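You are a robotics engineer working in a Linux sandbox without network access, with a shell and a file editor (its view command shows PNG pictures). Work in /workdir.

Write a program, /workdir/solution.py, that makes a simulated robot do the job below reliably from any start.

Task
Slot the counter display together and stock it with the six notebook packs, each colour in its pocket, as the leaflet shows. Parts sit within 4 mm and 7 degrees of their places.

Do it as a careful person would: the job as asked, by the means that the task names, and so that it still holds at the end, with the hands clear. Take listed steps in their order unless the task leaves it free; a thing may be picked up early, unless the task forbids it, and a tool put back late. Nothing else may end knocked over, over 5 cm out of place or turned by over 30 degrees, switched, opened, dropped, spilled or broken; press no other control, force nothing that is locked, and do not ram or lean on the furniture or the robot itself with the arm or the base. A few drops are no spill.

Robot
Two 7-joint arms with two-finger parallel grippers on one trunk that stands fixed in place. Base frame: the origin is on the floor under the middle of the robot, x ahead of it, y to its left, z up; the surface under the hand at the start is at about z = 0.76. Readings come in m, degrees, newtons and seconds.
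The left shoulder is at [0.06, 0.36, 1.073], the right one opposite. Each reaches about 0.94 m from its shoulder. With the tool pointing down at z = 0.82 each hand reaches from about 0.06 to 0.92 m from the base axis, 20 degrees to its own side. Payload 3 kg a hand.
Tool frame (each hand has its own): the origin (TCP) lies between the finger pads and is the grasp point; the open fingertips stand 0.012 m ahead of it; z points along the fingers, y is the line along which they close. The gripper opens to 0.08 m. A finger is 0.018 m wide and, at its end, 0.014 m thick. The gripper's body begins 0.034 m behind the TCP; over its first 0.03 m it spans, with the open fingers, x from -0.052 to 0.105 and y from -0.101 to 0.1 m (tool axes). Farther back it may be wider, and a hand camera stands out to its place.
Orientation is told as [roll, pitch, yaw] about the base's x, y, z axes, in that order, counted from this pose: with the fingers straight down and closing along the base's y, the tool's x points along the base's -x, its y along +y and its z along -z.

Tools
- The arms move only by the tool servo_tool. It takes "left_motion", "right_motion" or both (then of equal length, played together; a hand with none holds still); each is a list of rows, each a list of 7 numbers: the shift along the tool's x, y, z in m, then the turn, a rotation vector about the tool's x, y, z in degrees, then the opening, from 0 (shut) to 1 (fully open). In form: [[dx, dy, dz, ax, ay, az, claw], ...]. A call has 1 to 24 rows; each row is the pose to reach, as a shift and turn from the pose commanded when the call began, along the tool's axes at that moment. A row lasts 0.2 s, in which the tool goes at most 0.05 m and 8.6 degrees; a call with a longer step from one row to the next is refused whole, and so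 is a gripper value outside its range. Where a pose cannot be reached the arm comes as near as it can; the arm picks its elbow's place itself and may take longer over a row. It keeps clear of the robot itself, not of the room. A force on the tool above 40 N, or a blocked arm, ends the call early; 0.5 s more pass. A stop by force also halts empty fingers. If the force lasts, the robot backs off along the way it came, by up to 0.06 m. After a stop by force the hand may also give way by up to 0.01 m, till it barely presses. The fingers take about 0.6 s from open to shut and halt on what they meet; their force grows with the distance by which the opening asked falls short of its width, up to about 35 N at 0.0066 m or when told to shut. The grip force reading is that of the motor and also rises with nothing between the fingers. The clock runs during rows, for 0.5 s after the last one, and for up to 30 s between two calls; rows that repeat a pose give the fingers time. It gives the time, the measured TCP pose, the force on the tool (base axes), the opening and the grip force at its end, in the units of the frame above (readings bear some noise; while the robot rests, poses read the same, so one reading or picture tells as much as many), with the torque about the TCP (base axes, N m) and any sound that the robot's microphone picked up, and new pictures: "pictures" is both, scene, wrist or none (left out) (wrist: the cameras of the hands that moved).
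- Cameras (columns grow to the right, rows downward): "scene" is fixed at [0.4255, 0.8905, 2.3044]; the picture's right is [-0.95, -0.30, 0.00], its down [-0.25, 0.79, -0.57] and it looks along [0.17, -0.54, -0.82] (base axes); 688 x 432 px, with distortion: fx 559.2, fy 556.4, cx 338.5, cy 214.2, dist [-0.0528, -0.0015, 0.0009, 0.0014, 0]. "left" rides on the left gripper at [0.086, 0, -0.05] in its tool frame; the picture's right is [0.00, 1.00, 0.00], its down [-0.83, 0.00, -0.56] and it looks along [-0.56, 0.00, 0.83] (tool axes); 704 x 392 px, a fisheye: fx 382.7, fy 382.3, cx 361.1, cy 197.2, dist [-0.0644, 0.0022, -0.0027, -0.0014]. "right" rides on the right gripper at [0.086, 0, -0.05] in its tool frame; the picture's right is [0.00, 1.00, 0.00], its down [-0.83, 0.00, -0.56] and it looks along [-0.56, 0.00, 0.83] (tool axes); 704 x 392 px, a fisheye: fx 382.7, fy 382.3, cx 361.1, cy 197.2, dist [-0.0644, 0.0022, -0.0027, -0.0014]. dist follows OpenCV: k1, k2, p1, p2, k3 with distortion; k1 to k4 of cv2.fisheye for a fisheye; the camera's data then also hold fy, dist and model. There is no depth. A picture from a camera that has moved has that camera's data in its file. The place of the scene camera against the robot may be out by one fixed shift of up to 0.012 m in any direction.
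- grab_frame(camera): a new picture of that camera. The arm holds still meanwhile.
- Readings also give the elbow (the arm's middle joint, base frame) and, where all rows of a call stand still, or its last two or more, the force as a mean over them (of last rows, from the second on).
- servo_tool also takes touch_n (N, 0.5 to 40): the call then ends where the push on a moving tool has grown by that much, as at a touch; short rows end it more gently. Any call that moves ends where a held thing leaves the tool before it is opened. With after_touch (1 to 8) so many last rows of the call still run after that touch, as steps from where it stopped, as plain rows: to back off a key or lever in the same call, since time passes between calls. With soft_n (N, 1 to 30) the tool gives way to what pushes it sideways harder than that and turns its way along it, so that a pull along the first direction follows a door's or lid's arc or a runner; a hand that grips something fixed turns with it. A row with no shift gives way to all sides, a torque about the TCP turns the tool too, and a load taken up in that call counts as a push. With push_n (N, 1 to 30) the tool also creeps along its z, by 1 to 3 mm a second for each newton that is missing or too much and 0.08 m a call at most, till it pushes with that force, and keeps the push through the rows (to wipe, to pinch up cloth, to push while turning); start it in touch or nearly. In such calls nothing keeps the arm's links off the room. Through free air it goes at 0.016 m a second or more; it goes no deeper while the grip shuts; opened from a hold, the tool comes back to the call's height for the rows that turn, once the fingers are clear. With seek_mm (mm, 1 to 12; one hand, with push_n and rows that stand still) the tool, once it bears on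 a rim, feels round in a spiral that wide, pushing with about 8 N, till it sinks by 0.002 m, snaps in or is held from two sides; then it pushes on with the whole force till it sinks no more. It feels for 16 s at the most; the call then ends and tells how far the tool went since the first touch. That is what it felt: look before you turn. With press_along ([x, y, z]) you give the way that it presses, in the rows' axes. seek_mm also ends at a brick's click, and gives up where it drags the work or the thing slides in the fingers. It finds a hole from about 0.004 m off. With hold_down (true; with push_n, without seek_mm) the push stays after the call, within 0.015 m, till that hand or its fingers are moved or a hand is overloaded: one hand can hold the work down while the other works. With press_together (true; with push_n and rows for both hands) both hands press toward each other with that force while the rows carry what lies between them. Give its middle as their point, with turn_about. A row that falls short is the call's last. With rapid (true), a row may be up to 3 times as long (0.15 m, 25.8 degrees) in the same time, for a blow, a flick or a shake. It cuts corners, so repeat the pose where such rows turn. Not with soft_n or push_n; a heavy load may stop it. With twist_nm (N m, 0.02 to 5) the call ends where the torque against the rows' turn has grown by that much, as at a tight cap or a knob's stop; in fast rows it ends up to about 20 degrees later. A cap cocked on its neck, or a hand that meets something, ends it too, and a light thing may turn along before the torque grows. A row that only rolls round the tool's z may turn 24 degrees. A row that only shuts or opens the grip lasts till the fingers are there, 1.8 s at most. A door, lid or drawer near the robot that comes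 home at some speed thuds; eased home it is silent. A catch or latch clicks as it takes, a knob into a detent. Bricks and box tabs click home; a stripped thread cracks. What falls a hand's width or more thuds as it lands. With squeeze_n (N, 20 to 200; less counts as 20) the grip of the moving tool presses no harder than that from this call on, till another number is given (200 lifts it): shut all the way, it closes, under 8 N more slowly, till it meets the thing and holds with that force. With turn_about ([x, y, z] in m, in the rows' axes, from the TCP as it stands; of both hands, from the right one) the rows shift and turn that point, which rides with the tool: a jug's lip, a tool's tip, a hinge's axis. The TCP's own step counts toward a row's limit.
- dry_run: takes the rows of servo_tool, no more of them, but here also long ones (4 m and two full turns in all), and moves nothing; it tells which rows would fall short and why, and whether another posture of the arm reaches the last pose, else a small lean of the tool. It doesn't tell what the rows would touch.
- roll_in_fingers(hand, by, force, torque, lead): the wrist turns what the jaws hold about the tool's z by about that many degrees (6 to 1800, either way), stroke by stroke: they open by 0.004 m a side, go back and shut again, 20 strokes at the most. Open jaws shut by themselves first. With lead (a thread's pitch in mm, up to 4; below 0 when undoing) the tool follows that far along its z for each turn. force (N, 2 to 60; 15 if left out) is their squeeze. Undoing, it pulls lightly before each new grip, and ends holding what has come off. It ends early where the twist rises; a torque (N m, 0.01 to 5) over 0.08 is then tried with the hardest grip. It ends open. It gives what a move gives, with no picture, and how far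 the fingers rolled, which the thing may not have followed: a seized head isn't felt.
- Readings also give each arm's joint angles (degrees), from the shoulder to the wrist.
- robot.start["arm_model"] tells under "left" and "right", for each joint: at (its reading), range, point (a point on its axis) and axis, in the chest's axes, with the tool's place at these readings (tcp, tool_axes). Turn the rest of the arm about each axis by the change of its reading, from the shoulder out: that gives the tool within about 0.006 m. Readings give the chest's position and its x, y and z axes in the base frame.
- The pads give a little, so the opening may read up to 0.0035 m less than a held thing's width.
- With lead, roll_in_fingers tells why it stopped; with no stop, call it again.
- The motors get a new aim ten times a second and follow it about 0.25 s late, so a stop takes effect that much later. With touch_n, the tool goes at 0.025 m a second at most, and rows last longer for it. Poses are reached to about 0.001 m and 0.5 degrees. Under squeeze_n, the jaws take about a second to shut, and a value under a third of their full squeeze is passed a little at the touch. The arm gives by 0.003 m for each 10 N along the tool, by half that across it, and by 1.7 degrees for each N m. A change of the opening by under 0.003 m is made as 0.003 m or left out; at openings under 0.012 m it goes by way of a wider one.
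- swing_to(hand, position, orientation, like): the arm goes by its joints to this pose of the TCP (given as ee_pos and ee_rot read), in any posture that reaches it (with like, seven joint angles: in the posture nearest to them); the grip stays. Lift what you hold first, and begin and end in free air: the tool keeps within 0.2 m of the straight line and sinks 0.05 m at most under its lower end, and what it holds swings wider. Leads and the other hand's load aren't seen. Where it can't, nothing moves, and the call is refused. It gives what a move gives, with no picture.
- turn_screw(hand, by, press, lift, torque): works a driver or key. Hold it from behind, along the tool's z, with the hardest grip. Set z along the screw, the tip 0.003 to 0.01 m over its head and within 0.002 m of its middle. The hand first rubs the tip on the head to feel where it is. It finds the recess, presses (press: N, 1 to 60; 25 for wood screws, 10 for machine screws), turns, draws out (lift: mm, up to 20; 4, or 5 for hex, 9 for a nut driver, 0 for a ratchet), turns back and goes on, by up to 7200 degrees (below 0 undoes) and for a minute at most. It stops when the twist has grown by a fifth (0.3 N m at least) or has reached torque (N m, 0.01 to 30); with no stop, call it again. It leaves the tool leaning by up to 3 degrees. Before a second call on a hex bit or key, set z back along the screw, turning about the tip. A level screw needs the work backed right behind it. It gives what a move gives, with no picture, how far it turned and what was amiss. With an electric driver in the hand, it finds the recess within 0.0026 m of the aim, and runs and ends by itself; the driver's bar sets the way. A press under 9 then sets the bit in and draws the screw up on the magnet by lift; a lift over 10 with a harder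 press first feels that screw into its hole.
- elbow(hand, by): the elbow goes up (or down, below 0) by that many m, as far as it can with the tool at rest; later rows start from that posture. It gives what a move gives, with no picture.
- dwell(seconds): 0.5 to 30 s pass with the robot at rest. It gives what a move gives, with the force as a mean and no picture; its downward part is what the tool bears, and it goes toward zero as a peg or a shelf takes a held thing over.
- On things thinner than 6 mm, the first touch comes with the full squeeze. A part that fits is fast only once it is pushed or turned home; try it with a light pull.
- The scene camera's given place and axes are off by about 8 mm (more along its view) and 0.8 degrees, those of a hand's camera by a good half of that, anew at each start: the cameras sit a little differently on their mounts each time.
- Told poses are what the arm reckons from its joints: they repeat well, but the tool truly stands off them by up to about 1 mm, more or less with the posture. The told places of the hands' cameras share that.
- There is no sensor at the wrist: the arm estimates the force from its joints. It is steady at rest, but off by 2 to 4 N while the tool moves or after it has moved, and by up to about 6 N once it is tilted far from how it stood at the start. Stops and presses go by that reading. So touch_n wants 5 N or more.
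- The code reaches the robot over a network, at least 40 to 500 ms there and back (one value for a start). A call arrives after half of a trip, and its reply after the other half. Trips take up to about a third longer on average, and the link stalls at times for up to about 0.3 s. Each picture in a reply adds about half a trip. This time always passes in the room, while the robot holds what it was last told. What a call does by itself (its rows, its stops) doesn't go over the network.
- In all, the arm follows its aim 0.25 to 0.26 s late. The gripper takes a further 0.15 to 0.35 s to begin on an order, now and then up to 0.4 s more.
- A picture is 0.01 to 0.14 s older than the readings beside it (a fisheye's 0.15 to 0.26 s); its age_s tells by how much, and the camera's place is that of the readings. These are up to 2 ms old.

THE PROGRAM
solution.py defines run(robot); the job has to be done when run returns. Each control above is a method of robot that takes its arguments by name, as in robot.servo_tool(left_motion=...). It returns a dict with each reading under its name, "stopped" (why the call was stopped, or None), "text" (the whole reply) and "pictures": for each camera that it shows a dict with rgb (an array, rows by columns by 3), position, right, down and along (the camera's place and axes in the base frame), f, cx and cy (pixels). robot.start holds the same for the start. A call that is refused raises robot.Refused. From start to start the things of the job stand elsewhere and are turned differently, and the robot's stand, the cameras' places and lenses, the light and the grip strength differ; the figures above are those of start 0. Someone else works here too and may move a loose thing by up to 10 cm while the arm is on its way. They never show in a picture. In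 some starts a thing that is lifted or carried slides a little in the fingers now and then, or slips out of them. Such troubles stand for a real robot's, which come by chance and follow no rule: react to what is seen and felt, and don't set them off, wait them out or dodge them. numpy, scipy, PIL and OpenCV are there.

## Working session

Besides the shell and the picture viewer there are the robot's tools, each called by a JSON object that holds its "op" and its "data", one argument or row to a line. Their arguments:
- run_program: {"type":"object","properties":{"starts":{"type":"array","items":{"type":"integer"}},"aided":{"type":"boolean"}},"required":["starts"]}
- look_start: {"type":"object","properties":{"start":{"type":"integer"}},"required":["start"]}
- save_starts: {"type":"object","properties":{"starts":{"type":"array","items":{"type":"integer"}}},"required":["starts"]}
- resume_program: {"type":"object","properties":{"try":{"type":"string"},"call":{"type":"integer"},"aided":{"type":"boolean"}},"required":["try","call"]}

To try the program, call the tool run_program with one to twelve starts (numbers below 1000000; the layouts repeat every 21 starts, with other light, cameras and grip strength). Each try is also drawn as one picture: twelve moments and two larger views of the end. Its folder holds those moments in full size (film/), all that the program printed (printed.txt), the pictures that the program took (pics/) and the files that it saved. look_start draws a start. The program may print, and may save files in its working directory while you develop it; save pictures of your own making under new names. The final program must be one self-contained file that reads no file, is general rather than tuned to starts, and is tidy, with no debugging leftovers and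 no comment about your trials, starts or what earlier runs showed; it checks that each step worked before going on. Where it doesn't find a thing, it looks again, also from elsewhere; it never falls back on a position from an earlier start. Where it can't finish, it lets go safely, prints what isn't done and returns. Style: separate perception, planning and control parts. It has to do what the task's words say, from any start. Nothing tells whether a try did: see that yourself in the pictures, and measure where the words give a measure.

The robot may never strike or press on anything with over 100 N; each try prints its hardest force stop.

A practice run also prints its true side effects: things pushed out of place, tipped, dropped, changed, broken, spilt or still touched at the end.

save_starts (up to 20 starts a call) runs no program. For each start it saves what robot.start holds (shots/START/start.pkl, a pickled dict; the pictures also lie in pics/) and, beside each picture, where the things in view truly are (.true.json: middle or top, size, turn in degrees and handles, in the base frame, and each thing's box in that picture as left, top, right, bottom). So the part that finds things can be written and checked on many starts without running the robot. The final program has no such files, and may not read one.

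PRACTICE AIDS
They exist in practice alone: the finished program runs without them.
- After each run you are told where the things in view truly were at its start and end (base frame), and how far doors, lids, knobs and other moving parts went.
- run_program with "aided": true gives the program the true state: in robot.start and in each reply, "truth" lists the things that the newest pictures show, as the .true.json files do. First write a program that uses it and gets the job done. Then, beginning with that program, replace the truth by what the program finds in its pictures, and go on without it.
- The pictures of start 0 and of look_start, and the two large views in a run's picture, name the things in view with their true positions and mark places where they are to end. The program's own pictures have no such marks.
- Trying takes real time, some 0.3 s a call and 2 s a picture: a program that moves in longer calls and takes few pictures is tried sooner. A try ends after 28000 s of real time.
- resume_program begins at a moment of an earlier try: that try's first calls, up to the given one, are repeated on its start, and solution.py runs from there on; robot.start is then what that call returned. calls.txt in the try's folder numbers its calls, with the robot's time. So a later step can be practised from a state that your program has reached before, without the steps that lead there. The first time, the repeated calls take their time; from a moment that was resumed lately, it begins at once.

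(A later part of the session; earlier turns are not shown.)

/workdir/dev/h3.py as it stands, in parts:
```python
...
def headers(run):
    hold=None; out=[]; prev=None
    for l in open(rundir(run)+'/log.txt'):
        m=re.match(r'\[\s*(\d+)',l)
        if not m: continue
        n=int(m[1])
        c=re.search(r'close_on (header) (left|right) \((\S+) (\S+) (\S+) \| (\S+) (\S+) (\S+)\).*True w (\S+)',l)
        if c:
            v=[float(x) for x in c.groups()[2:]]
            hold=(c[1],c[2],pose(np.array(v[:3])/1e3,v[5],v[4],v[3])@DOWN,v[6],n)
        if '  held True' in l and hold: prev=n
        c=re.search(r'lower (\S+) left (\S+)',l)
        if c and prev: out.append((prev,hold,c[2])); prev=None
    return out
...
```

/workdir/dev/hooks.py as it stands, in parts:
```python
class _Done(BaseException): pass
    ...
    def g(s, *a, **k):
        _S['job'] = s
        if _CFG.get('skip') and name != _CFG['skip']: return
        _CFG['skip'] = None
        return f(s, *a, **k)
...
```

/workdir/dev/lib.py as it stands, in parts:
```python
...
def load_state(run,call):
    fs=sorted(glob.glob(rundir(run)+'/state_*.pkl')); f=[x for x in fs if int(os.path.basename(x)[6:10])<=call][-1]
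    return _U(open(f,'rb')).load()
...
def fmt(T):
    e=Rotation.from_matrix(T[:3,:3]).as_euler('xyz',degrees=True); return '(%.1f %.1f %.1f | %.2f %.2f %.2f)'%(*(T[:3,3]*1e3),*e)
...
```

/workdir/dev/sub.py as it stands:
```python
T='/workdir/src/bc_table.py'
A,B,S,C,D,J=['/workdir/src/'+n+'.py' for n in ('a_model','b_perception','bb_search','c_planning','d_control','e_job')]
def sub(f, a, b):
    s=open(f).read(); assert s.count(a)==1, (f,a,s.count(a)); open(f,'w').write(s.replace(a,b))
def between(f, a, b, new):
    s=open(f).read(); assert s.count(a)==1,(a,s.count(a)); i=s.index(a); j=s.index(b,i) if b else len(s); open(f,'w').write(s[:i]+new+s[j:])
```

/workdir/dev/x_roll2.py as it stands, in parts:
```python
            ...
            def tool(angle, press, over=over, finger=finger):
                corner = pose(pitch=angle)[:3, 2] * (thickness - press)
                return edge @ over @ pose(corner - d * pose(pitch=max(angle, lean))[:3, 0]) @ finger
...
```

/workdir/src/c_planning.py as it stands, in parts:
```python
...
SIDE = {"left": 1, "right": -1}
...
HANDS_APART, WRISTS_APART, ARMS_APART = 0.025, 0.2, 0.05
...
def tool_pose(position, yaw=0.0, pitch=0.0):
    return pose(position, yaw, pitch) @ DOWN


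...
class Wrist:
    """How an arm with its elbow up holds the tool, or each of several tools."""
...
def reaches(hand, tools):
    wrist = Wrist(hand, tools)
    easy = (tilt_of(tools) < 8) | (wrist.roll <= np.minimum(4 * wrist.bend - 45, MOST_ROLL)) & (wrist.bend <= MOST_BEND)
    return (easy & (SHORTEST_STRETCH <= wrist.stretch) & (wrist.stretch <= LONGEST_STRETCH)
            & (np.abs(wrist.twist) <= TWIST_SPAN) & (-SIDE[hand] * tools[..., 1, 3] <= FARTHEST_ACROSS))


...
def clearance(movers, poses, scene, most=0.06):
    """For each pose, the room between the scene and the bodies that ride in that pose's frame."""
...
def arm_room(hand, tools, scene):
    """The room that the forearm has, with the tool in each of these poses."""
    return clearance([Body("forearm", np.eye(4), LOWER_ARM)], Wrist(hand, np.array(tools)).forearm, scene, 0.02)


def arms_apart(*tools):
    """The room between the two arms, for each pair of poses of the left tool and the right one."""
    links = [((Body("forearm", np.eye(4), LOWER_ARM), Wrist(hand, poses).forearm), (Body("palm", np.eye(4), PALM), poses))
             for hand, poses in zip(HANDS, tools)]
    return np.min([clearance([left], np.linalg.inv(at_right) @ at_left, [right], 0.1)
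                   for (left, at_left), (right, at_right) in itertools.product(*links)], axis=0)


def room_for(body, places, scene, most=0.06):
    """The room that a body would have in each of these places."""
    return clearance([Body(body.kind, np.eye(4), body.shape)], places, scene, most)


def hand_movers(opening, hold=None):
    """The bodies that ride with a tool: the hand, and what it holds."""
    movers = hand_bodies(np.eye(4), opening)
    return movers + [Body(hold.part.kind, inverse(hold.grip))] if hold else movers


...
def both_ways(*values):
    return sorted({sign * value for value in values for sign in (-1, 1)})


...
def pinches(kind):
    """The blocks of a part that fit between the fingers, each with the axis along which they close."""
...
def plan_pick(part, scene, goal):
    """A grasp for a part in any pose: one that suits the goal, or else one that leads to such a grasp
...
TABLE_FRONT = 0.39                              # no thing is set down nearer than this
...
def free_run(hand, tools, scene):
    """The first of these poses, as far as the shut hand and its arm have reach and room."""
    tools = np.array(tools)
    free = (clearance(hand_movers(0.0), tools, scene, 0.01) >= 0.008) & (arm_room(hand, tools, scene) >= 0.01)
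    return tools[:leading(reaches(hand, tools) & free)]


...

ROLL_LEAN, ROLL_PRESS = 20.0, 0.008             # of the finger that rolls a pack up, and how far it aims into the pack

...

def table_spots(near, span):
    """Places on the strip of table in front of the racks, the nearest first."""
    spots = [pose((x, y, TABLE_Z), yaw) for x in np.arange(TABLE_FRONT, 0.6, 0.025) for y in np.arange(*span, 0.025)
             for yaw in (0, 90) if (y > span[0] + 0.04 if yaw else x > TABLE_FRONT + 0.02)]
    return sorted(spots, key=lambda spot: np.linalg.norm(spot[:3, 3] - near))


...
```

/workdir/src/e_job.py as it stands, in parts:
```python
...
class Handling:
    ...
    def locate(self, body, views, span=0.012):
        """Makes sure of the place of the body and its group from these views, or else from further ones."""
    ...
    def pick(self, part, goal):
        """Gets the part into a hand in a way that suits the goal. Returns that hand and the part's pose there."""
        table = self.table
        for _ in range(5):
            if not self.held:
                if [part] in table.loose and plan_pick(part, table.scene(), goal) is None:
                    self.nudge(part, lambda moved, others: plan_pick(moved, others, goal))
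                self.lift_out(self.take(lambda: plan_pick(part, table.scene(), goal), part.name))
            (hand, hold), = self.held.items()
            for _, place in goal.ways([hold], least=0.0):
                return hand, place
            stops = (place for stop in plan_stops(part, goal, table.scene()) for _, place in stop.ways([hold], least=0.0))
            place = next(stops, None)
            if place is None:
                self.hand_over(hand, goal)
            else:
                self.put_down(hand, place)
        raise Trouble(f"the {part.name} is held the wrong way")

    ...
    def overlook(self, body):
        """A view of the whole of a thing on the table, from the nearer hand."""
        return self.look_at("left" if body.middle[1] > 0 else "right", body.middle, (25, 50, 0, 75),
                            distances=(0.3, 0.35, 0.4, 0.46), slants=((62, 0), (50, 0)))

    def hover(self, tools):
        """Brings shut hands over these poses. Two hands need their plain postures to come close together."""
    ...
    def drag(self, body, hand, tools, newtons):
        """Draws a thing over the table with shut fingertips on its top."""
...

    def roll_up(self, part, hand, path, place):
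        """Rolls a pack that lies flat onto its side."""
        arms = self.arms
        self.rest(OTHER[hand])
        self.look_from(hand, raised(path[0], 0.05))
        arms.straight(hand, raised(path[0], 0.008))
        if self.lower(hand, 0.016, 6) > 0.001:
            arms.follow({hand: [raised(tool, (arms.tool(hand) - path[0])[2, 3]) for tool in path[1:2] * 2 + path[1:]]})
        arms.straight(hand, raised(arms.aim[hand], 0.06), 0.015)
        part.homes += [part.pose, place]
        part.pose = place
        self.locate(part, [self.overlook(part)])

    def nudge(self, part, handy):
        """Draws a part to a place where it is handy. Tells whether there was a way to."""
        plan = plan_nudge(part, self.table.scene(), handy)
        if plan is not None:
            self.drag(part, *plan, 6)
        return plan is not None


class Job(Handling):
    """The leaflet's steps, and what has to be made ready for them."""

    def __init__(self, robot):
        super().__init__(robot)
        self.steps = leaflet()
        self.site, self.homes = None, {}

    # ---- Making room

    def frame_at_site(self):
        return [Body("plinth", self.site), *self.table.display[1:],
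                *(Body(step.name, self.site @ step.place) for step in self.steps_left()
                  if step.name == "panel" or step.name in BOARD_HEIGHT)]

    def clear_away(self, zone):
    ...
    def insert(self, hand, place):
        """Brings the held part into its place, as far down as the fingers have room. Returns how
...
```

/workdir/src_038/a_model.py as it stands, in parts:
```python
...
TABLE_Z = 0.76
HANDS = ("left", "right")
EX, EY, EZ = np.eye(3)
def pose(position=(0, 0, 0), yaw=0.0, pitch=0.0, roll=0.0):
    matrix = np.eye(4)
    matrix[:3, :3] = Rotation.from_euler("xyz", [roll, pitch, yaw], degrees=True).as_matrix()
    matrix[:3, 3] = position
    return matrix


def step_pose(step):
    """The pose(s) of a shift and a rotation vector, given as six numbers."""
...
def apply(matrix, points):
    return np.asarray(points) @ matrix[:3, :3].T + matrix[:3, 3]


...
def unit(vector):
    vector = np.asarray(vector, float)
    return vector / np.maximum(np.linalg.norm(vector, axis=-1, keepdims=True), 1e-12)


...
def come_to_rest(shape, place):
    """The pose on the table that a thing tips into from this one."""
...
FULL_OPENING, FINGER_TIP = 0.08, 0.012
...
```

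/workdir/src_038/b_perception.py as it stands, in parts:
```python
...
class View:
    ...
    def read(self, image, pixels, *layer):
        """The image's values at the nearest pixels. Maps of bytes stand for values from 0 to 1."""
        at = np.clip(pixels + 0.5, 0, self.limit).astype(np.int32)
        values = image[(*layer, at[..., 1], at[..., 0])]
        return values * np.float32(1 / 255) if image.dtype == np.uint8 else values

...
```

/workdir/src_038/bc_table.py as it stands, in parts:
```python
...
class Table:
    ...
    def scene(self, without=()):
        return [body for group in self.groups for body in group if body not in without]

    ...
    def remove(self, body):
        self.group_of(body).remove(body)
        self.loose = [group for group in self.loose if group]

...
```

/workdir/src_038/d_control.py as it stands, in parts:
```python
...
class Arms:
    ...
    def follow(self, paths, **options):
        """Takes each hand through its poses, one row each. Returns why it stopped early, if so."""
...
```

```bash
cd /workdir && grep -E "SLIP/LOST| FOUND" runs/02[6-9]*/log.txt runs/03[0-8]*/log.txt | sed 's/runs\///; s/\/log.txt//; s/  */ /g' | cut -c1-175 | grep -v "NOT FOUND" | awk '!s[$1 $5 $6 $7]++' | head -90
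```

```text
027_start18:[ 356 683.0] SLIP/LOST low riser (437.5 245.4 760.0 | 0.00 0.00 0.40)
027_start18:[ 371 709.6] FOUND low riser 4 (389.9 269.5 759.4 | -0.38 -0.23 0.69) rel (-237.2 -145.9 -0.6 | -0.38 -0.23 90.79) sup 0.83
027_start22:[ 39 99.7] SLIP/LOST low riser (563.2 71.4 760.0 | 0.00 0.00 96.46)
027_start22:[ 54 127.9] FOUND low riser 4 (553.9 147.1 759.2 | -0.85 0.56 96.34) rel (-239.1 -208.1 -0.8 | -0.85 0.56 -175.97) sup 0.90
027_start33:[ 28 87.8] SLIP/LOST low riser (543.9 189.3 760.0 | 0.00 0.00 74.77)
027_start33:[ 49 136.6] FOUND low riser 6 (544.9 188.1 759.9 | 0.39 -0.19 75.22) rel (-105.4 -266.5 -0.1 | 0.39 -0.19 175.60) sup 0.68
027_start33:[ 51 146.8] SLIP/LOST low riser (545.0 188.0 760.0 | 0.00 -0.00 75.22)
027_start33:[ 66 176.1] FOUND low riser 4 (548.5 191.3 760.3 | -0.75 -0.88 75.33) rel (-100.1 -267.6 0.3 | -0.75 -0.88 176.55) sup 0.68
027_start33:[ 70 191.3] SLIP/LOST low riser (548.3 191.2 760.0 | -0.00 -0.00 75.32)
027_start33:[ 94 252.0] SLIP/LOST low riser (546.4 189.1 760.0 | 0.00 0.00 75.36)
027_start33:[ 111 293.4] SLIP/LOST low riser (548.5 190.9 760.0 | -0.00 -0.00 75.34)
027_start33:[ 142 364.7] SLIP/LOST low riser (559.4 51.5 760.0 | 0.00 0.00 166.22)
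027_start33:[1146 2222.5] SLIP/LOST header (611.3 28.3 996.6 | 0.22 0.08 -91.73)
027_start33:[1197 2366.5] FOUND header 6 (603.4 -215.4 772.8 | 0.55 6.69 -91.17) rel (240.6 75.5 12.8 | 0.55 6.69 0.41) sup 0.85
027_start33:[1222 2424.7] SLIP/LOST header (608.8 27.5 996.4 | -0.09 -0.00 -91.26)
027_start33:[1236 2455.3] FOUND header 4 (744.9 -95.8 772.9 | -89.77 6.23 -5.77) rel (119.9 213.3 12.9 | -89.77 6.23 85.64) sup 0.60
028_start21:[ 173 374.7] SLIP/LOST panel (758.4 72.5 970.2 | 0.30 -0.80 151.60)
028_start21:[ 190 398.7] FOUND panel 4 (637.9 128.6 809.2 | 90.36 42.97 -114.58) rel (-183.7 101.5 49.2 | 90.36 42.97 -23.04) sup 0.85
028_start21:[ 568 963.2] SLIP/LOST red pack (534.9 -24.3 934.5 | 0.20 0.10 -91.10)
028_start21:[ 586 990.3] FOUND red pack 4 (646.1 -76.8 774.8 | -90.69 -0.15 -92.69) rel (20.9 114.7 14.8 | -90.69 -0.15 -1.11) sup 0.79
028_start21:[ 751 1270.5] SLIP/LOST purple pack (556.8 -107.9 845.6 | 0.04 0.06 -91.63)
028_start24:[ 646 1131.7] SLIP/LOST tall riser (562.4 -315.3 959.9 | 0.10 0.10 169.90)
028_start24:[ 663 1160.7] FOUND tall riser 4 (554.7 -342.6 772.6 | -89.42 0.36 168.37) rel (263.5 9.4 12.6 | -89.42 0.36 -99.58) sup 0.93
028_start24:[ 956 1750.1] SLIP/LOST header (630.6 -82.5 998.3 | -0.12 0.13 -91.99)
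028_start24:[ 972 1780.3] FOUND header 4 (629.0 -117.2 911.1 | 177.89 -89.70 -90.49) rel (35.6 74.6 151.1 | 177.89 -89.70 1.77) sup 0.76
028_start25:[ 696 1243.0] SLIP/LOST tall riser (557.7 87.8 785.9 | 0.25 -0.01 -88.78)
028_start25:[ 713 1272.8] FOUND tall riser 4 (560.2 69.6 898.8 | 5.19 -30.89 -90.76) rel (-36.6 28.5 138.8 | 5.19 -30.89 -2.01) sup 0.80
028_start27:[ 441 955.6] SLIP/LOST low riser (465.0 285.3 760.0 | 0.00 0.00 90.00)
028_start27:[ 456 984.9] FOUND low riser 4 (466.0 282.3 758.8 | -2.11 0.20 89.97) rel (-380.2 -72.8 -1.2 | -2.11 0.20 -179.42) sup 0.82
028_start29:[ 829 1562.7] SLIP/LOST header (657.4 -33.3 998.5 | -0.06 0.17 -98.62)
028_start29:[ 844 1593.0] FOUND header 4 (703.4 170.0 787.8 | -92.24 -0.81 -110.82) rel (-210.5 89.5 27.8 | -92.24 -0.81 -12.85) sup 0.95
028_start29:[ 900 1703.4] SLIP/LOST header (657.9 -36.9 999.0 | 0.71 0.66 -97.55)
028_start29:[ 914 1731.3] FOUND header 4 (704.4 187.1 786.2 | -90.27 -0.92 -110.47) rel (-227.9 88.3 26.2 | -90.27 -0.92 -12.47) sup 0.95
028_start29:[ 976 1845.1] SLIP/LOST header (657.7 -38.6 998.7 | 0.49 -0.19 -97.53)
028_start30:[ 301 614.9] SLIP/LOST low riser (470.9 256.0 794.7 | -0.10 -0.10 49.00)
028_start30:[ 320 649.0] FOUND low riser 4 (471.9 254.7 758.5 | -1.37 0.13 29.12) rel (-316.4 -56.0 -1.5 | -1.37 0.13 118.99) sup 0.86
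028_start30:[ 404 820.1] SLIP/LOST price board (542.3 261.4 797.3 | -0.50 0.00 -91.20)
028_start30:[ 423 851.6] FOUND price board 4 (541.7 263.1 765.8 | -0.40 -0.02 -91.22) rel (-324.1 13.4 5.8 | -0.40 -0.02 -1.39) sup 0.89
029_start26:[ 275 633.0] SLIP/LOST panel (722.1 23.4 885.2 | -16.70 15.00 83.90)
029_start26:[ 294 663.0] FOUND panel 4 (705.4 -51.4 761.4 | -71.83 0.67 89.31) rel (55.5 177.4 1.4 | -71.83 0.67 177.42) sup 0.89
030_start26:[ 508 1084.4] SLIP/LOST price board (458.2 437.5 881.8 | -26.80 12.30 -171.80)
030_start26:[ 527 1116.2] FOUND price board 4 (465.5 461.5 765.7 | -95.25 -0.31 -167.25) rel (-463.7 -47.3 5.7 | -95.25 -0.31 -79.06) sup 0.88
030_start26:[ 628 1326.6] SLIP/LOST low board (701.9 -11.8 885.2 | 22.90 3.20 -100.90)
030_start26:[ 646 1361.7] FOUND low board 4 (728.1 -10.1 762.2 | 88.31 -0.10 -100.27) rel (16.6 200.9 2.2 | 88.31 -0.10 -12.25) sup 0.91
030_start26:[ 800 1692.3] SLIP/LOST low riser (765.1 -90.2 887.6 | 13.50 -8.80 90.80)
030_start26:[ 820 1730.1] FOUND low riser 4 (752.9 -80.5 760.0 | -2.58 -0.27 86.67) rel (86.1 223.4 -0.0 | -2.58 -0.27 174.82) sup 0.76
030_start26:[ 905 1886.4] SLIP/LOST tall riser (732.7 28.7 884.9 | 23.10 -4.80 -170.20)
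030_start26:[ 923 1917.6] FOUND tall riser 4 (732.3 14.4 759.7 | 0.89 0.38 -176.72) rel (-10.8 204.9 -0.3 | 0.89 0.38 -88.49) sup 0.85
030_start26:[1003 2078.8] SLIP/LOST blue pack (539.6 -259.4 884.5 | 25.00 -2.80 -53.50)
030_start26:[1020 2107.9] FOUND blue pack 4 (560.4 -257.0 772.9 | 90.31 -0.97 -35.07) rel (258.8 24.7 12.9 | 90.31 -0.97 52.79) sup 0.76
030_start26:[1255 2621.4] SLIP/LOST red pack (773.8 -35.7 887.0 | 15.00 -10.20 -12.70)
030_start26:[1274 2653.4] FOUND red pack 4 (798.1 -30.5 775.1 | 90.51 0.68 4.13) rel (37.9 270.3 15.1 | 90.51 0.68 92.28) sup 0.71
030_start26:[1285 2688.8] SLIP/LOST red pack (798.8 -29.4 775.0 | 90.00 0.00 4.40)
030_start26:[1300 2723.6] FOUND red pack 4 (798.8 -30.0 774.0 | 89.95 1.10 3.73) rel (37.1 271.1 14.0 | 89.95 1.10 91.85) sup 0.69
030_start26:[1318 2769.7] SLIP/LOST red pack (799.3 -29.6 775.0 | 90.00 0.00 4.40)
030_start26:[1331 2800.5] FOUND red pack 4 (798.9 -30.5 773.7 | 89.89 0.75 3.72) rel (37.4 271.0 13.7 | 89.89 0.75 91.92) sup 0.69
030_start26:[1607 3380.2] SLIP/LOST post (460.2 283.5 870.0 | 26.58 19.90 -55.50)
030_start26:[1625 3414.4] FOUND post 4 (397.0 37.9 767.6 | -88.52 87.56 -10.63) rel (-42.1 -130.8 7.6 | -88.52 87.56 77.48) sup 0.94
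031_start38:[ 280 592.5] SLIP/LOST low board (624.0 361.9 801.5 | 0.30 -0.10 -89.90)
031_start38:[ 298 623.2] FOUND low board 4 (622.9 367.4 765.8 | -0.23 0.00 -89.53) rel (-315.2 104.6 5.8 | -0.23 0.00 -1.41) sup 0.89
031_start42:[ 426 1022.4] SLIP/LOST low riser (464.8 340.0 877.9 | -0.10 -0.10 89.90)
031_start42:[ 445 1059.3] FOUND low riser 4 (466.3 337.7 760.0 | -0.00 -0.00 89.01) rel (-388.5 -85.1 -0.0 | -0.00 -0.00 -178.71) sup 0.90
031_start42:[ 730 1657.6] SLIP/LOST post (725.4 -130.6 833.6 | -4.97 -4.35 179.74)
031_start42:[ 746 1689.3] FOUND post 4 (962.4 -156.8 767.0 | 173.53 90.00 0.00) rel (87.7 429.9 7.0 | 81.33 90.00 0.00) sup 0.95
031_start42:[ 827 1870.3] SLIP/LOST post (606.0 -108.0 836.5 | -7.95 -7.73 178.49)
031_start42:[ 845 1902.9] FOUND post 4 (934.7 -79.2 767.0 | 172.95 90.00 0.00) rel (10.8 398.9 7.0 | 80.71 90.00 0.00) sup 0.93
038_start35:[ 535 1075.3] SLIP/LOST tall riser (581.5 -339.3 965.5 | 0.19 0.40 106.17)
038_start35:[ 553 1101.3] FOUND tall riser 4 (599.8 -355.2 810.6 | 90.28 -71.20 27.79) rel (405.5 78.0 50.6 | 90.28 -71.20 117.55) sup 0.89
038_start35:[ 598 1194.1] SLIP/LOST blue pack (717.7 -319.8 800.9 | 0.30 0.10 -92.30)
038_start35:[ 614 1221.3] FOUND blue pack 4 (718.7 -318.7 766.9 | 0.40 -0.07 -92.10) rel (370.6 196.0 6.9 | 0.40 -0.07 -2.39) sup 0.78
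038_start35:[ 823 1596.4] SLIP/LOST post (660.4 26.3 832.3 | 6.39 5.73 2.53)
038_start35:[ 841 1630.0] FOUND post 4 (729.4 -21.1 767.0 | 90.00 0.00 142.55) rel (72.3 209.9 7.0 | 90.00 0.00 -127.56) sup 0.94
038_start35:[ 863 1684.6] SLIP/LOST post (734.8 34.4 802.0 | 89.80 0.40 142.60)
038_start35:[ 881 1721.1] FOUND post 4 (891.8 239.3 767.0 | 52.55 -90.00 0.00) rel (-187.7 372.8 7.0 | 142.45 -90.00 0.00) sup 0.93
038_start42:[ 370 967.4] SLIP/LOST low board (627.7 264.5 791.2 | -0.10 0.00 -90.90)
038_start42:[ 388 1001.8] FOUND low board 4 (626.3 265.9 766.5 | 0.08 0.06 -91.15) rel (-318.6 99.6 6.5 | 0.08 0.06 0.50) sup 0.89
038_start42:[ 528 1311.1] SLIP/LOST low riser (473.5 243.9 955.8 | 0.10 -0.20 51.00)
038_start42:[ 547 1347.5] FOUND low riser 4 (416.3 307.6 760.0 | 0.00 -0.00 58.62) rel (-353.9 -110.5 0.0 | -0.00 -0.00 150.48) sup 0.91
038_start44:[ 292 724.1] SLIP/LOST panel (702.0 -21.8 949.7 | 0.90 -0.60 132.60)
038_start44:[ 312 762.6] FOUND panel 4 (620.7 60.4 827.3 | 0.48 76.56 125.61) rel (-119.6 109.5 67.3 | 0.48 76.56 -144.97) sup 0.80
038_start44:[ 358 842.5] SLIP/LOST price board (531.8 280.1 800.8 | 0.20 0.20 -95.60)
038_start44:[ 377 871.5] FOUND price board 4 (531.9 284.1 765.6 | -0.19 0.00 -95.55) rel (-343.3 22.9 5.6 | -0.19 0.00 -6.18) sup 0.91
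038_start44:[ 531 1141.8] SLIP/LOST low riser (440.6 371.2 795.4 | -0.20 0.10 89.60)
038_start44:[ 549 1174.8] FOUND low riser 4 (441.1 368.7 760.0 | -0.00 0.00 89.94) rel (-429.5 -68.3 -0.0 | -0.00 -0.00 179.36) sup 0.86
038_start44:[ 858 1735.9] SLIP/LOST purple pack (539.6 -116.2 965.8 | -0.00 -0.20 -89.80)
038_start44:[ 875 1762.8] FOUND purple pack 4 (611.1 -282.0 800.3 | -89.99 0.43 -147.79) rel (222.8 94.2 40.3 | -89.99 0.43 -58.45) sup 0.80
```

```bash
cd /workdir && python - <<'E'
exec(open('dev/sub.py').read())
between(C,"ROLL_LEAN, ROLL_PRESS = ","def table_spots(",'''PINCH_INSET, PINCH_GAP = 0.018, 0.011           # from a pack's end to the fingertips, and from its sides on their way down


def pinching_poses(point, out):
    """The poses in which a corner of the shut fingertips touches a face there; the tool leans away from that face."""
    frame = pose(point, np.degrees(np.arctan2(out[1], out[0])))
    tips = [(x, y, FINGER_TIP) for x in (-0.009, 0.009) for y in (-0.014, 0.014)]
    turns = [pose(pitch=lean) @ tool_pose((0, 0, 0), twist) for lean in (20, 32) for twist in both_ways(15, 165)]
    return [frame @ pose(-min(apply(turn, tips), key=lambda tip: tip[0])) @ turn for turn in turns]


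def plan_raise(part, scene):
    """A pack that lies flat is too wide for one hand. Both hands take it between their shut fingertips near one
    end and lift that end, till the pack hangs down and can be stood on the table. Returns each hand's
    pose at the pack with its way out from there, the corners of their common way, and the pack's last pose."""
    if part.kind != "pack" or abs(part.pose[2, 1]) < np.cos(np.radians(25)):
        return None
    others, size, middle = [body for body in scene if body is not part], part.shape.size, part.middle
    floor = apply(part.pose, part.shape.corners)[:, 2].max() - size[1]
    moves = sorted(itertools.product(np.arange(-0.15, 0.151, 0.03), np.arange(-0.15, 0.151, 0.03), [0]), key=np.linalg.norm)
    for (across, along), end in zip(((0, 2), (2, 0), (2, 0), (0, 2)), (1, 1, -1, -1)):
        out, ahead = part.pose[:3, across], end * part.pose[:3, along]
        if abs(out[2]) > 0.12:
            continue
        upright = pose(middle) @ step_pose([0, 0, 0, *unit(np.cross(ahead, EZ)) * 90]) @ pose(-middle) @ part.pose
        places = np.array([pose(move) for move in moves]) @ come_to_rest(part.shape, upright)
        pinch, high = middle + ahead * (size[along] / 2 - PINCH_INSET) + 0.0025 * EZ, floor - TABLE_Z + 0.012
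        places = places[(room_for(part, places, others) >= 0.025) & (places[:, 0, 3] >= TABLE_FRONT + 0.03)]
        for place, side in itertools.product(places[:8], (np.sign(out[1]), -np.sign(out[1]))):
            last = apply(place, part.shape.middle) + (size[along] / 2 - PINCH_INSET) * EZ - pinch
            way = np.array([np.zeros(3), (middle - pinch) * (1, 1, 0) + (last[2] + high) * EZ, last + high * EZ, last])
            outs = {hand: unit(side * SIDE[hand] * out * (1, 1, 0)) for hand in HANDS}
            options = [free_pinches(hand, pinch + outs[hand] * size[across] / 2, outs[hand], way, others) for hand in HANDS]
            hanging = [pose(way[1] - last + share * (way[2] - way[1])) @ place for share in np.linspace(0, 1, 6)]
            if all(options) and room_for(part, hanging, others).min() >= 0.004:
                tools = max(itertools.product(*options), key=lambda pair: arms_apart(*pair).min())
                if arms_apart(*tools).min() >= ARMS_APART:
                    return {hand: (tool[0], outs[hand]) for hand, tool in zip(HANDS, tools)}, way, place
    return None


def free_pinches(hand, point, out, way, scene):
    """For each pinching pose that has reach and room, its poses along the way and clear of both ends of it."""
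    shifts = [*way, (way[0] + way[1]) / 2, *(end + out * PINCH_GAP + lift * EZ for end in way[[0, -1]] for lift in (0, 0.05))]
    runs = [np.array([pose(shift) @ tool for shift in shifts]) for tool in pinching_poses(point, out)]
    return [run for run in runs if reaches(hand, run).all() and len(free_run(hand, run, scene)) == len(run)]


''')
between(J,"    def roll_up(self","    def nudge(self",'''    def stand_up(self, part, pinches, way, place):
        """Takes a pack that lies flat between both hands, and stands it on the table."""
        arms = self.arms

        def move(shifts, outward=0.0, **options):
            return arms.follow({hand: [pose(shift + outward * share * out) @ arms.aim[hand]
                                       for shift, share in zip(shifts, np.linspace(0, 1, len(shifts) + 1)[1:])]
                                for hand, (_, out) in pinches.items()}, **options)

        self.hover({hand: pose(PINCH_GAP * out) @ tool for hand, (tool, out) in pinches.items()})
        part.homes += [part.pose, place]
        if not move(np.linspace(-0.005, -0.05, 10)[:, None] * EZ, touch_n=10):
            move(np.zeros((16, 3)), -PINCH_GAP - 0.005, touch_n=8)
            move(np.zeros((2, 3)), -0.0025)
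            for start, end in zip(way, way[1:]):
                move(np.linspace(0, end - start, 4 + int(np.linalg.norm(end - start) / 0.008))[1:])
            move(np.zeros((6, 3)), PINCH_GAP + 0.0025)
            part.pose = place
        move(np.outer((0.01, 0.03, 0.05), EZ))
        self.locate(part, [self.overlook(part)], 0.02)

''')
sub(J,"self.drag(part, *plan, 6)","self.drag(part, *plan, 16 if part.kind == \"pack\" else 6)")
sub(J,'''                if [part] in table.loose and plan_pick(part, table.scene(), goal) is None:
                    self.nudge(part, lambda moved, others: plan_pick(moved, others, goal))
''','''                if [part] in table.loose:
                    self.make_grippable(part, goal)
''')
sub(J,'''        return plan is not None


class Job''','''        return plan is not None

    def make_grippable(self, part, goal):
        """Draws a loose part to where it can be gripped, or else to where it can be stood up."""
        def handy(moved, others):
            return plan_pick(moved, others, goal) or plan_raise(moved, others)

        for _ in range(4):
            if plan_pick(part, self.table.scene(), goal):
                return
            plan = plan_raise(part, self.table.scene())
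            if plan is not None:
                self.stand_up(part, *plan)
            elif not self.nudge(part, handy):
                return


class Job''')
E
cat > dev/zone.py <<'E'
import sys; sys.path.insert(0,'dev')
from lib import *
for run,call in (('038_start44',858),('028_start21',568)):
    job=load_state(run,call); t=job.table
    part=next(p for p in t.racks[1][1:]); t.remove(part); scene=t.scene()
    print(run,[ (g[0].kind,fmt(g[0].pose)) for g in t.groups])
    rng=np.random.default_rng(0); t0=time.time(); n=0
    for x in np.arange(0.44,0.85,0.05):
        row=''
        for y in np.arange(0.2,-0.5,-0.05):
            ok=tot=0
            for yaw in range(0,360,60):
                part.pose=come_to_rest(part.shape,pose((x,y,0.8),yaw+10,0,90)@pose(-part.shape.middle))
                if room_for(part,part.pose,scene)[0]<0: continue
                tot+=1; n+=1; ok+=plan_raise(part,scene) is not None
            row+='  . ' if not tot else ' %d/%d'%(ok,tot)
        print('%.2f'%x,row)
    print((time.time()-t0)/n)
E
python dev/zone.py
```

```text
Traceback (most recent call last):
  File "/workdir/dev/zone.py", line 5, in <module>
    part=next(p for p in t.racks[1][1:]); t.remove(part); scene=t.scene()
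StopIteration
```

```bash
cd /workdir && sed -i "s/(('038_start44',858),('028_start21',568))/(('038_start44',700),('028_start21',540))/" dev/zone.py && python dev/zone.py
```

```text
Still running in the background as job /tmp/bash_jobs.1000/822f7ea49f3a (pid 12267).
```

```bash
cd /workdir && kill -- -$(cat /tmp/bash_jobs.1000/822f7ea49f3a/pid); cat /tmp/bash_jobs.1000/822f7ea49f3a/stdout; python - <<'E'
exec(open('dev/sub.py').read())
between(C,"def plan_raise(","def table_spots(",'''def free_pinches(hand, tools, out, ends, scene):
    """Those of the pinching poses that have reach and room at these shifts, also on their way out from there."""
    tools = np.reshape(tools, (-1, 4, 4))
    for end, off in itertools.product(ends, (0 * out, PINCH_GAP * out + 0.05 * EZ, PINCH_GAP * out)):
        tools = tools[reaches(hand, pose(end + off) @ tools)]
        if len(tools):
            moved = pose(end + off) @ tools
            tools = tools[(clearance(hand_movers(0.0), moved, scene, 0.01) >= 0.005) & (arm_room(hand, moved, scene) >= 0.01)]
    return list(tools)


def plan_raise(part, scene):
    """A pack that lies flat is too wide for one hand. Both hands take it between their shut fingertips near one
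    end and lift that end, till the pack hangs down and can be stood on the table. Returns each hand's
    pose at the pack with its way out from there, the corners of their common way, and the pack's last pose."""
    if part.kind != "pack" or abs(part.pose[2, 1]) < np.cos(np.radians(25)):
        return None
    others, size, middle = [body for body in scene if body is not part], part.shape.size, part.middle
    high = (apply(part.pose, part.shape.corners)[:, 2].max() - size[1] - TABLE_Z + 0.012) * EZ
    moves = sorted(itertools.product(*[np.arange(-0.15, 0.151, 0.03)] * 2, [0]), key=np.linalg.norm)
    for (across, along, end), side in itertools.product(((0, 2, 1), (2, 0, 1), (2, 0, -1), (0, 2, -1)), (1, -1)):
        ahead, arm = end * part.pose[:3, along], size[along] / 2 - PINCH_INSET
        outs = {hand: side * SIDE[hand] * part.pose[:3, across] for hand in HANDS}
        if abs(outs["left"][2]) > 0.12 or outs["left"][1] < -0.35:
            continue
        pinch = middle + arm * ahead + 0.0025 * EZ
        tools = {hand: free_pinches(hand, pinching_poses(pinch + out * size[across] / 2, out), out, np.zeros((1, 3)), others)
                 for hand, out in outs.items()}
        if not all(tools.values()):
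            continue
        upright = pose(middle) @ step_pose([0, 0, 0, *unit(np.cross(ahead, EZ)) * 90]) @ pose(-middle) @ part.pose
        places = np.array([pose(move) for move in moves]) @ come_to_rest(part.shape, upright)
        for place in places[(room_for(part, places, others) >= 0.025) & (places[:, 0, 3] >= TABLE_FRONT + 0.03)][:6]:
            last = apply(place, part.shape.middle) + arm * EZ - pinch
            way = np.array([np.zeros(3), (middle - pinch) * (1, 1, 0) + last * EZ + high, last + high, last])
            hanging = [pose(way[1] - last + share * (way[2] - way[1])) @ place for share in np.linspace(0, 1, 6)]
            pairs = np.array(list(itertools.product(*(free_pinches(hand, tools[hand], outs[hand], [way[1] / 2, way[1], last], others)
                                                      for hand in HANDS))))
            if len(pairs) and room_for(part, hanging, others).min() >= 0.004:
                apart = np.min([arms_apart(*(pose(shift) @ pairs).swapaxes(0, 1)) for shift in way], axis=0)
                if apart.max() >= ARMS_APART:
                    return dict(zip(HANDS, zip(pairs[apart.argmax()], outs.values()))), way, place
    return None


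''')
E
timeout 500 python -u dev/zone.py
```

```text
038_start44 [('plinth', '(513.5 -60.2 760.0 | 0.00 -0.00 -89.56)'), ('board rack', '(744.3 258.1 760.0 | 0.00 -0.00 -95.91)'), ('pack rack', '(712.0 -389.1 760.0 | 0.00 -0.00 -90.59)'), ('post stand', '(887.7 -377.1 760.0 | -0.00 -0.00 -78.15)')]
0.44  0/6 0/2  .   .   .   .   .   .   .   .  2/6 0/6 0/6 0/6
0.49  0/6 0/2  .   .   .   .   .   .   .   .  0/6 0/6 0/6 0/6
0.54   .   .   .   .   .   .   .   .   .   .  0/6 0/6 0/6 0/6
0.59   .   .   .   .   .   .   .   .   .   .   .   .   .   . 
0.64   .   .   .   .   .   .   .   .   .   .   .   .   .   . 
0.69   .   .   .  0/2 0/2 0/2 0/2 0/2  .   .   .   .   .   . 
0.74   .   .   .  0/6 0/6 0/6 0/6 0/6  .   .   .   .   .   . 
0.79   .   .   .  0/6 0/6 0/6 0/6 0/6 0/2  .   .   .   .   . 
0.84   .   .   .  0/6 0/6 0/6 0/6 0/6 0/6  .   .   .   .   . 
0.10637162777842307
028_start21 [('plinth', '(533.3 -53.2 760.0 | -0.00 0.00 -91.53)'), ('board rack', '(690.0 266.2 760.0 | -0.00 0.00 -90.16)'), ('pack rack', '(749.6 -372.6 760.0 | 0.00 0.00 -84.70)'), ('post stand', '(894.0 -355.3 760.0 | 0.00 0.00 93.31)'), ('panel', '(637.9 128.6 809.2 | 90.36 42.97 -114.58)'), ('high board', '(590.0 450.0 760.0 | 0.00 0.00 -1.56)'), ('low riser', '(465.0 325.0 760.0 | 0.00 0.00 89.68)')]
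0.44   .   .   .   .   .   .   .   .   .  2/2 2/6 0/6 0/6 0/6
0.49   .   .   .   .   .   .   .   .   .   .  2/6 0/6 0/6 0/6
0.54   .   .   .   .   .   .   .   .   .   .  0/6 0/6 0/6 0/6
0.59   .   .   .   .   .   .   .   .   .   .  0/2 0/2 0/2 0/2
0.64   .   .   .   .   .   .   .   .   .   .   .   .   .   . 
0.69   .   .   .  0/1  .  0/1 0/1 0/1  .   .   .   .   .   . 
0.74   .   .   .  0/6 0/6 0/6 0/6 0/6  .   .   .   .   .   . 
0.79   .   .   .  0/6 0/6 0/6 0/6 0/6  .   .   .   .   .   . 
0.84   .   .  0/2 0/6 0/6 0/6 0/6 0/6  .   .   .   .   .   . 
0.07804218436894791
```

```bash
cd /workdir && cat > /tmp/t.py <<'E'
import sys; sys.path.insert(0,'dev')
from lib import *
job=load_state('028_start21',540); t=job.table
part=next(p for p in t.racks[1][1:]); t.remove(part); scene=t.scene()
for x,y in ((0.72,-0.05),(0.47,-0.33)):
  for yaw in (90,60,0):
    part.pose=come_to_rest(part.shape,pose((x,y,0.8),yaw,0,90)@pose(-part.shape.middle))
    size,middle=part.shape.size,part.middle
    for (across, along, end), side in itertools.product(((0, 2, 1), (2, 0, 1), (2, 0, -1), (0, 2, -1)), (1, -1)):
        ahead, arm = end * part.pose[:3, along], size[along] / 2 - PINCH_INSET
        outs = {hand: side * SIDE[hand] * part.pose[:3, across] for hand in HANDS}
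        if outs['left'][1]<0.4: continue
        pinch = middle + arm * ahead + 0.0025 * EZ
        s=''; TT=[]
        for hand,out in outs.items():
            T=np.array(pinching_poses(pinch + out * size[across] / 2, out)); TT.append(T); w=Wrist(hand,T)
            s+='\n     %s reach %s room %s arm %s tw %s'%(hand,reaches(hand,T).astype(int),(clearance(hand_movers(0),T,scene)*1e3).round(),(arm_room(hand,T,scene)*1e3).round(),w.twist.round())
        print(x,y,yaw,across,end,pinch,'apart',(arms_apart(*TT)*1e3).round(),s)
E
python /tmp/t.py | cut -c1-220 | head -60; grep -n "FARTHEST_ACROSS" src*/c_planning.py | head -3
```

```text
0.72 -0.05 90 0 1 [ 0.7755 -0.05    0.7775] apart [-20. -11. -20. -11.  26.  23.  23.  38.] 
     left reach [1 1 1 1 1 1 1 1] room [33. 39. 48. 33. 17. 34. 33. 17.] arm [20. 20. 20. 20. 20. 20. 20. 20.] tw [-23. 125. 157. -55. -38. 108. 142. -72.]
     right reach [1 1 1 1 1 1 1 1] room [ 12.  28.  34.  11.  -6. -10.  -6. -10.] arm [20. 20. 20. 20. -2. -7. -2. -7.] tw [-66. 146. 114. -34. -82. 131.  98. -49.]
0.72 -0.05 90 0 -1 [ 0.6645 -0.05    0.7775] apart [-50. -39. -50. -39.   5.  19.   5.  19.] 
     left reach [1 1 1 1 1 1 1 1] room [-17. -40. -17. -40. -28. -39. -28. -39.] arm [-24. -41. -24. -41. -14. -32. -14. -32.] tw [-34. 114. 146. -66. -57.  89. 123. -91.]
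     right reach [1 1 1 1 1 1 1 1] room [-35. -12. -35. -12. -33. -12. -33. -12.] arm [-43. -21. -43. -21. -35. -18. -35. -18.] tw [ -78.  135.  102.  -45. -100.  114.   80.  -66.]
0.72 -0.05 60 0 1 [ 0.7681 -0.0778  0.7775] apart [-13.  -6. -13.  -6.  11.  15.  11.  15.] 
     left reach [0 0 0 0 0 0 0 0] room [60. 60. 60. 60. 60. 60. 60. 60.] arm [20. 20. 20. 20. 20. 20. 20. 20.] tw [-43. 106. 137. -74. -49. 101. 131. -79.]
     right reach [1 0 1 1 0 1 0 1] room [ 5. -0. 15. -0. -3. -5. -1. -5.] arm [-15.   6. -15.   6.  -9.  -2.  -9.  -2.] tw [-46. 165. 134. -15. -87. 128.  93. -52.]
0.72 -0.05 60 2 1 [ 0.736  -0.0223  0.7775] apart [46. 27. 27. 30. 26. 14. 26. 14.] 
     left reach [0 0 0 0 1 1 1 1] room [-27. -53. -27. -53. -51. -67. -51. -67.] arm [-52. -49. -52. -49.  17.  15.  17.  15.] tw [  55. -149. -125.   31. -117.   29.   63. -151.]
     right reach [0 0 0 0 0 0 0 0] room [51. 60. 51. 60. 45. 60. 45. 60.] arm [20. 20. 20. 20. 20. 20. 20. 20.] tw [-106.  105.   74.  -75. -108.  103.   72.  -77.]
0.72 -0.05 60 2 -1 [ 0.704  -0.0777  0.7775] apart [38. 17. 27. 17. 19.  8. 19.  8.] 
     left reach [0 0 0 0 1 1 1 0] room [-52. -50. -52. -50. -57. -60. -57. -60.] arm [-44. -56. -44. -56.  10.   7.  10.   7.] tw [  73. -132. -107.   48. -129.   16.   51. -164.]
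     right reach [0 0 0 0 0 0 0 0] room [-0. 35. -0. 35. -7. 22. -7. 22.] arm [20. 20. 20. 20. 15. 20. 15. 20.] tw [-109.  102.   71.  -78. -111.  100.   69.  -80.]
0.72 -0.05 60 0 -1 [ 0.6719 -0.0222  0.7775] apart [-26. -34. -26. -34.  14.  22.  14.  22.] 
     left reach [1 1 1 1 1 1 1 1] room [23. -4. 23. -4. 13. -8. 18. -8.] arm [20. 20. 20. 20. 20. 20. 20. 20.] tw [-54.  94. 126. -86. -63.  84. 117. -96.]
     right reach [0 0 0 0 0 0 0 0] room [-68. -38. -68. -38. -83. -56. -83. -56.] arm [-29. -41. -29. -41. -33. -28. -33. -28.] tw [ -58.  155.  122.  -25. -115.  101.   65.  -79.]
0.72 -0.05 0 2 1 [ 0.752  -0.05    0.7775] apart [10. 22. 10. 22. 56. 39. 39. 69.] 
     left reach [1 1 1 1 1 1 1 1] room [11. 19. 35. 11. -2.  7.  7. -3.] arm [20. 20. 20. 20. 20. 20. 20. 20.] tw [-28. 120. 152. -60. -45. 101. 135. -79.]
     right reach [1 1 1 1 1 1 1 1] room [ -6.   6.  17.  -7. -20. -21. -20. -21.] arm [ 14.  13.  14.  13. -16. -21. -16. -21.] tw [-71. 142. 109. -38. -88. 126.  92. -54.]
0.72 -0.05 0 2 -1 [ 0.688  -0.05    0.7775] apart [-5.  7. -5.  7. 43. 39. 39. 56.] 
     left reach [1 1 1 1 1 1 1 1] room [ -4. -17.  -4. -17.  -1. -10.  -1. -10.] arm [  3. -17.   3. -17.  19.   2.  19.   2.] tw [-34. 114. 146. -66. -56.  91. 124. -89.]
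     right reach [1 1 1 1 1 1 1 1] room [-11.  12. -11.  -2. -13. -16. -10. -16.] arm [-11.   9. -11.   9.  -0.  16.  -0.  16.] tw [-77. 135. 103. -45. -97. 116.  83. -64.]
0.47 -0.33 90 0 1 [ 0.5255 -0.33    0.7775] apart [36. 10. 14. 35. 70. 23. 23. 70.] 
     left reach [1 1 0 1 1 1 1 1] room [ -7.  -1.  -5. -15. -34.  -1. -15. -34.] arm [-3. 20. -3. 20. 20. 20. 20. 20.] tw [   1.  151. -179.  -29.  -30.  116.  150.  -64.]
     right reach [1 1 1 1 1 1 1 1] room [48. 33. 48. 33. 48. 34. 48. 34.] arm [20. 20. 20. 20. 20. 20. 20. 20.] tw [-115.   98.   65.  -82. -126.   86.   54.  -94.]
0.47 -0.33 90 0 -1 [ 0.4145 -0.33    0.7775] apart [38. 12. 14. 40. 42. 23. 23. 41.] 
     left reach [1 1 0 1 0 0 0 0] room [  5.  26.  11.  -4.   0.  16.   1. -21.] arm [20. 20. 20. 20. 20. 20. 20. 20.] tw [ -0. 149. 180. -31. -53.  91. 127. -89.]
     right reach [1 1 1 1 1 1 1 1] room [60. 60. 60. 60. 60. 60. 60. 60.] arm [20. 20. 20. 20. 20. 20. 20. 20.] tw [-134.   80.   46. -100. -141.   72.   39. -108.]
0.47 -0.33 60 0 1 [ 0.5181 -0.3578  0.7775] apart [13. 14. 13. 24. 70. 23. 23. 70.] 
     left reach [0 0 0 0 0 0 0 0] room [  1.   3.  15.   3. -13. -18. -13. -18.] arm [-11.  -8. -11.  -8. -43. -44. -43. -44.] tw [-19. 127. 161. -53. -28. 113. 152. -67.]
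     right reach [0 0 0 0 1 1 1 1] room [60. 60. 60. 60. 60. 60. 60. 60.] arm [20. 20. 20. 20. 20. 20. 20. 20.] tw [-129.   88.   51.  -92. -142.   72.   38. -108.]
0.47 -0.33 60 2 1 [ 0.486  -0.3023  0.7775] apart [ 90.  27.  27.  90. 100.  39.  39. 100.] 
     left reach [1 1 1 1 0 0 0 0] room [21. 31. 21. 31. 12. 25. 12. 25.] arm [20. 20. 20. 20. 20. 20. 20. 20.] tw [ 124.  -87.  -56.   93. -177.  -33.    3.  147.]
     right reach [1 1 1 1 1 1 1 1] room [ -4.  15.  27.  -0. -17. -16. -10. -16.] arm [20. 20. 20. 20. 20. 20. 20. 20.] tw [-133.   78.   47. -102. -136.   75.   44. -105.]
0.47 -0.33 60 2 -1 [ 0.454  -0.3577  0.7775] apart [ 90.  27.  27.  90. 100.  39.  39. 100.] 
     left reach [0 0 0 0 0 0 0 0] room [31. 50. 31. 50. 28. 47. 28. 47.] arm [20. 20. 20. 20. 20. 20. 20. 20.] tw [123. -88. -57.  92. 166. -48. -14. 132.]
     right reach [1 1 1 1 1 1 1 1] room [28. 26. 46. 26. 13. -7. 13. -7.] arm [20. 20. 20. 20. 20. 20. 20. 20.] tw [-138.   74.   42. -106. -140.   72.   40. -108.]
0.47 -0.33 60 0 -1 [ 0.4219 -0.3023  0.7775] apart [-15.  -4. -15.  -4.  42.  23.  23.  44.] 
     left reach [1 1 1 1 1 1 1 1] room [ -7.   9.  14.  -7. -34.  -9.  -1. -34.] arm [20. 20. 20. 20. 20. 20. 20. 20.] tw [-32. 116. 148. -64. -52.  94. 128. -86.]
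     right reach [0 0 0 0 0 0 0 0] room [60. 60. 60. 60. 60. 60. 60. 60.] arm [20. 20. 20. 20. 20. 20. 20. 20.] tw [-161.   55.   19. -125. -164.   50.   16. -130.]
0.47 -0.33 0 2 1 [ 0.502  -0.33    0.7775] apart [ 70.  27.  27.  73. 100.  39.  39. 100.] 
     left reach [1 1 0 1 1 0 1 0] room [-22.   9. -22.  -7. -37.  -9. -37. -34.] arm [20. 20. 20. 20. 20. 20. 20. 20.] tw [ -4. 146. 176. -34. -41. 104. 139. -76.]
     right reach [1 1 1 1 1 1 1 1] room [60. 58. 60. 58. 60. 58. 60. 58.] arm [20. 20. 20. 20. 20. 20. 20. 20.] tw [-119.   94.   61.  -86. -129.   84.   51.  -96.]
0.47 -0.33 0 2 -1 [ 0.438  -0.33    0.7775] apart [74. 27. 27. 77. 84. 39. 39. 84.] 
     left reach [1 1 0 1 0 0 0 0] room [ -7.  12.   2.  -6. -23.  -4.  -9. -33.] arm [20. 20. 20. 20. 20. 20. 20. 20.] tw [ -5. 144. 175. -36. -56.  89. 124. -91.]
     right reach [1 1 1 1 1 1 1 1] room [60. 60. 60. 60. 60. 60. 60. 60.] arm [20. 20. 20. 20. 20. 20. 20. 20.] tw [-129.   85.   51.  -95. -136.   76.   44. -104.]
src/c_planning.py:12:LONGEST_STRETCH, SHORTEST_STRETCH, FARTHEST_ACROSS = 0.711, 0.24, 0.28
src/c_planning.py:67:            & (np.abs(wrist.twist) <= TWIST_SPAN) & (-SIDE[hand] * tools[..., 1, 3] <= FARTHEST_ACROSS))
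src_026/c_planning.py:12:LONGEST_STRETCH, SHORTEST_STRETCH, FARTHEST_ACROSS = 0.711, 0.24, 0.28
```

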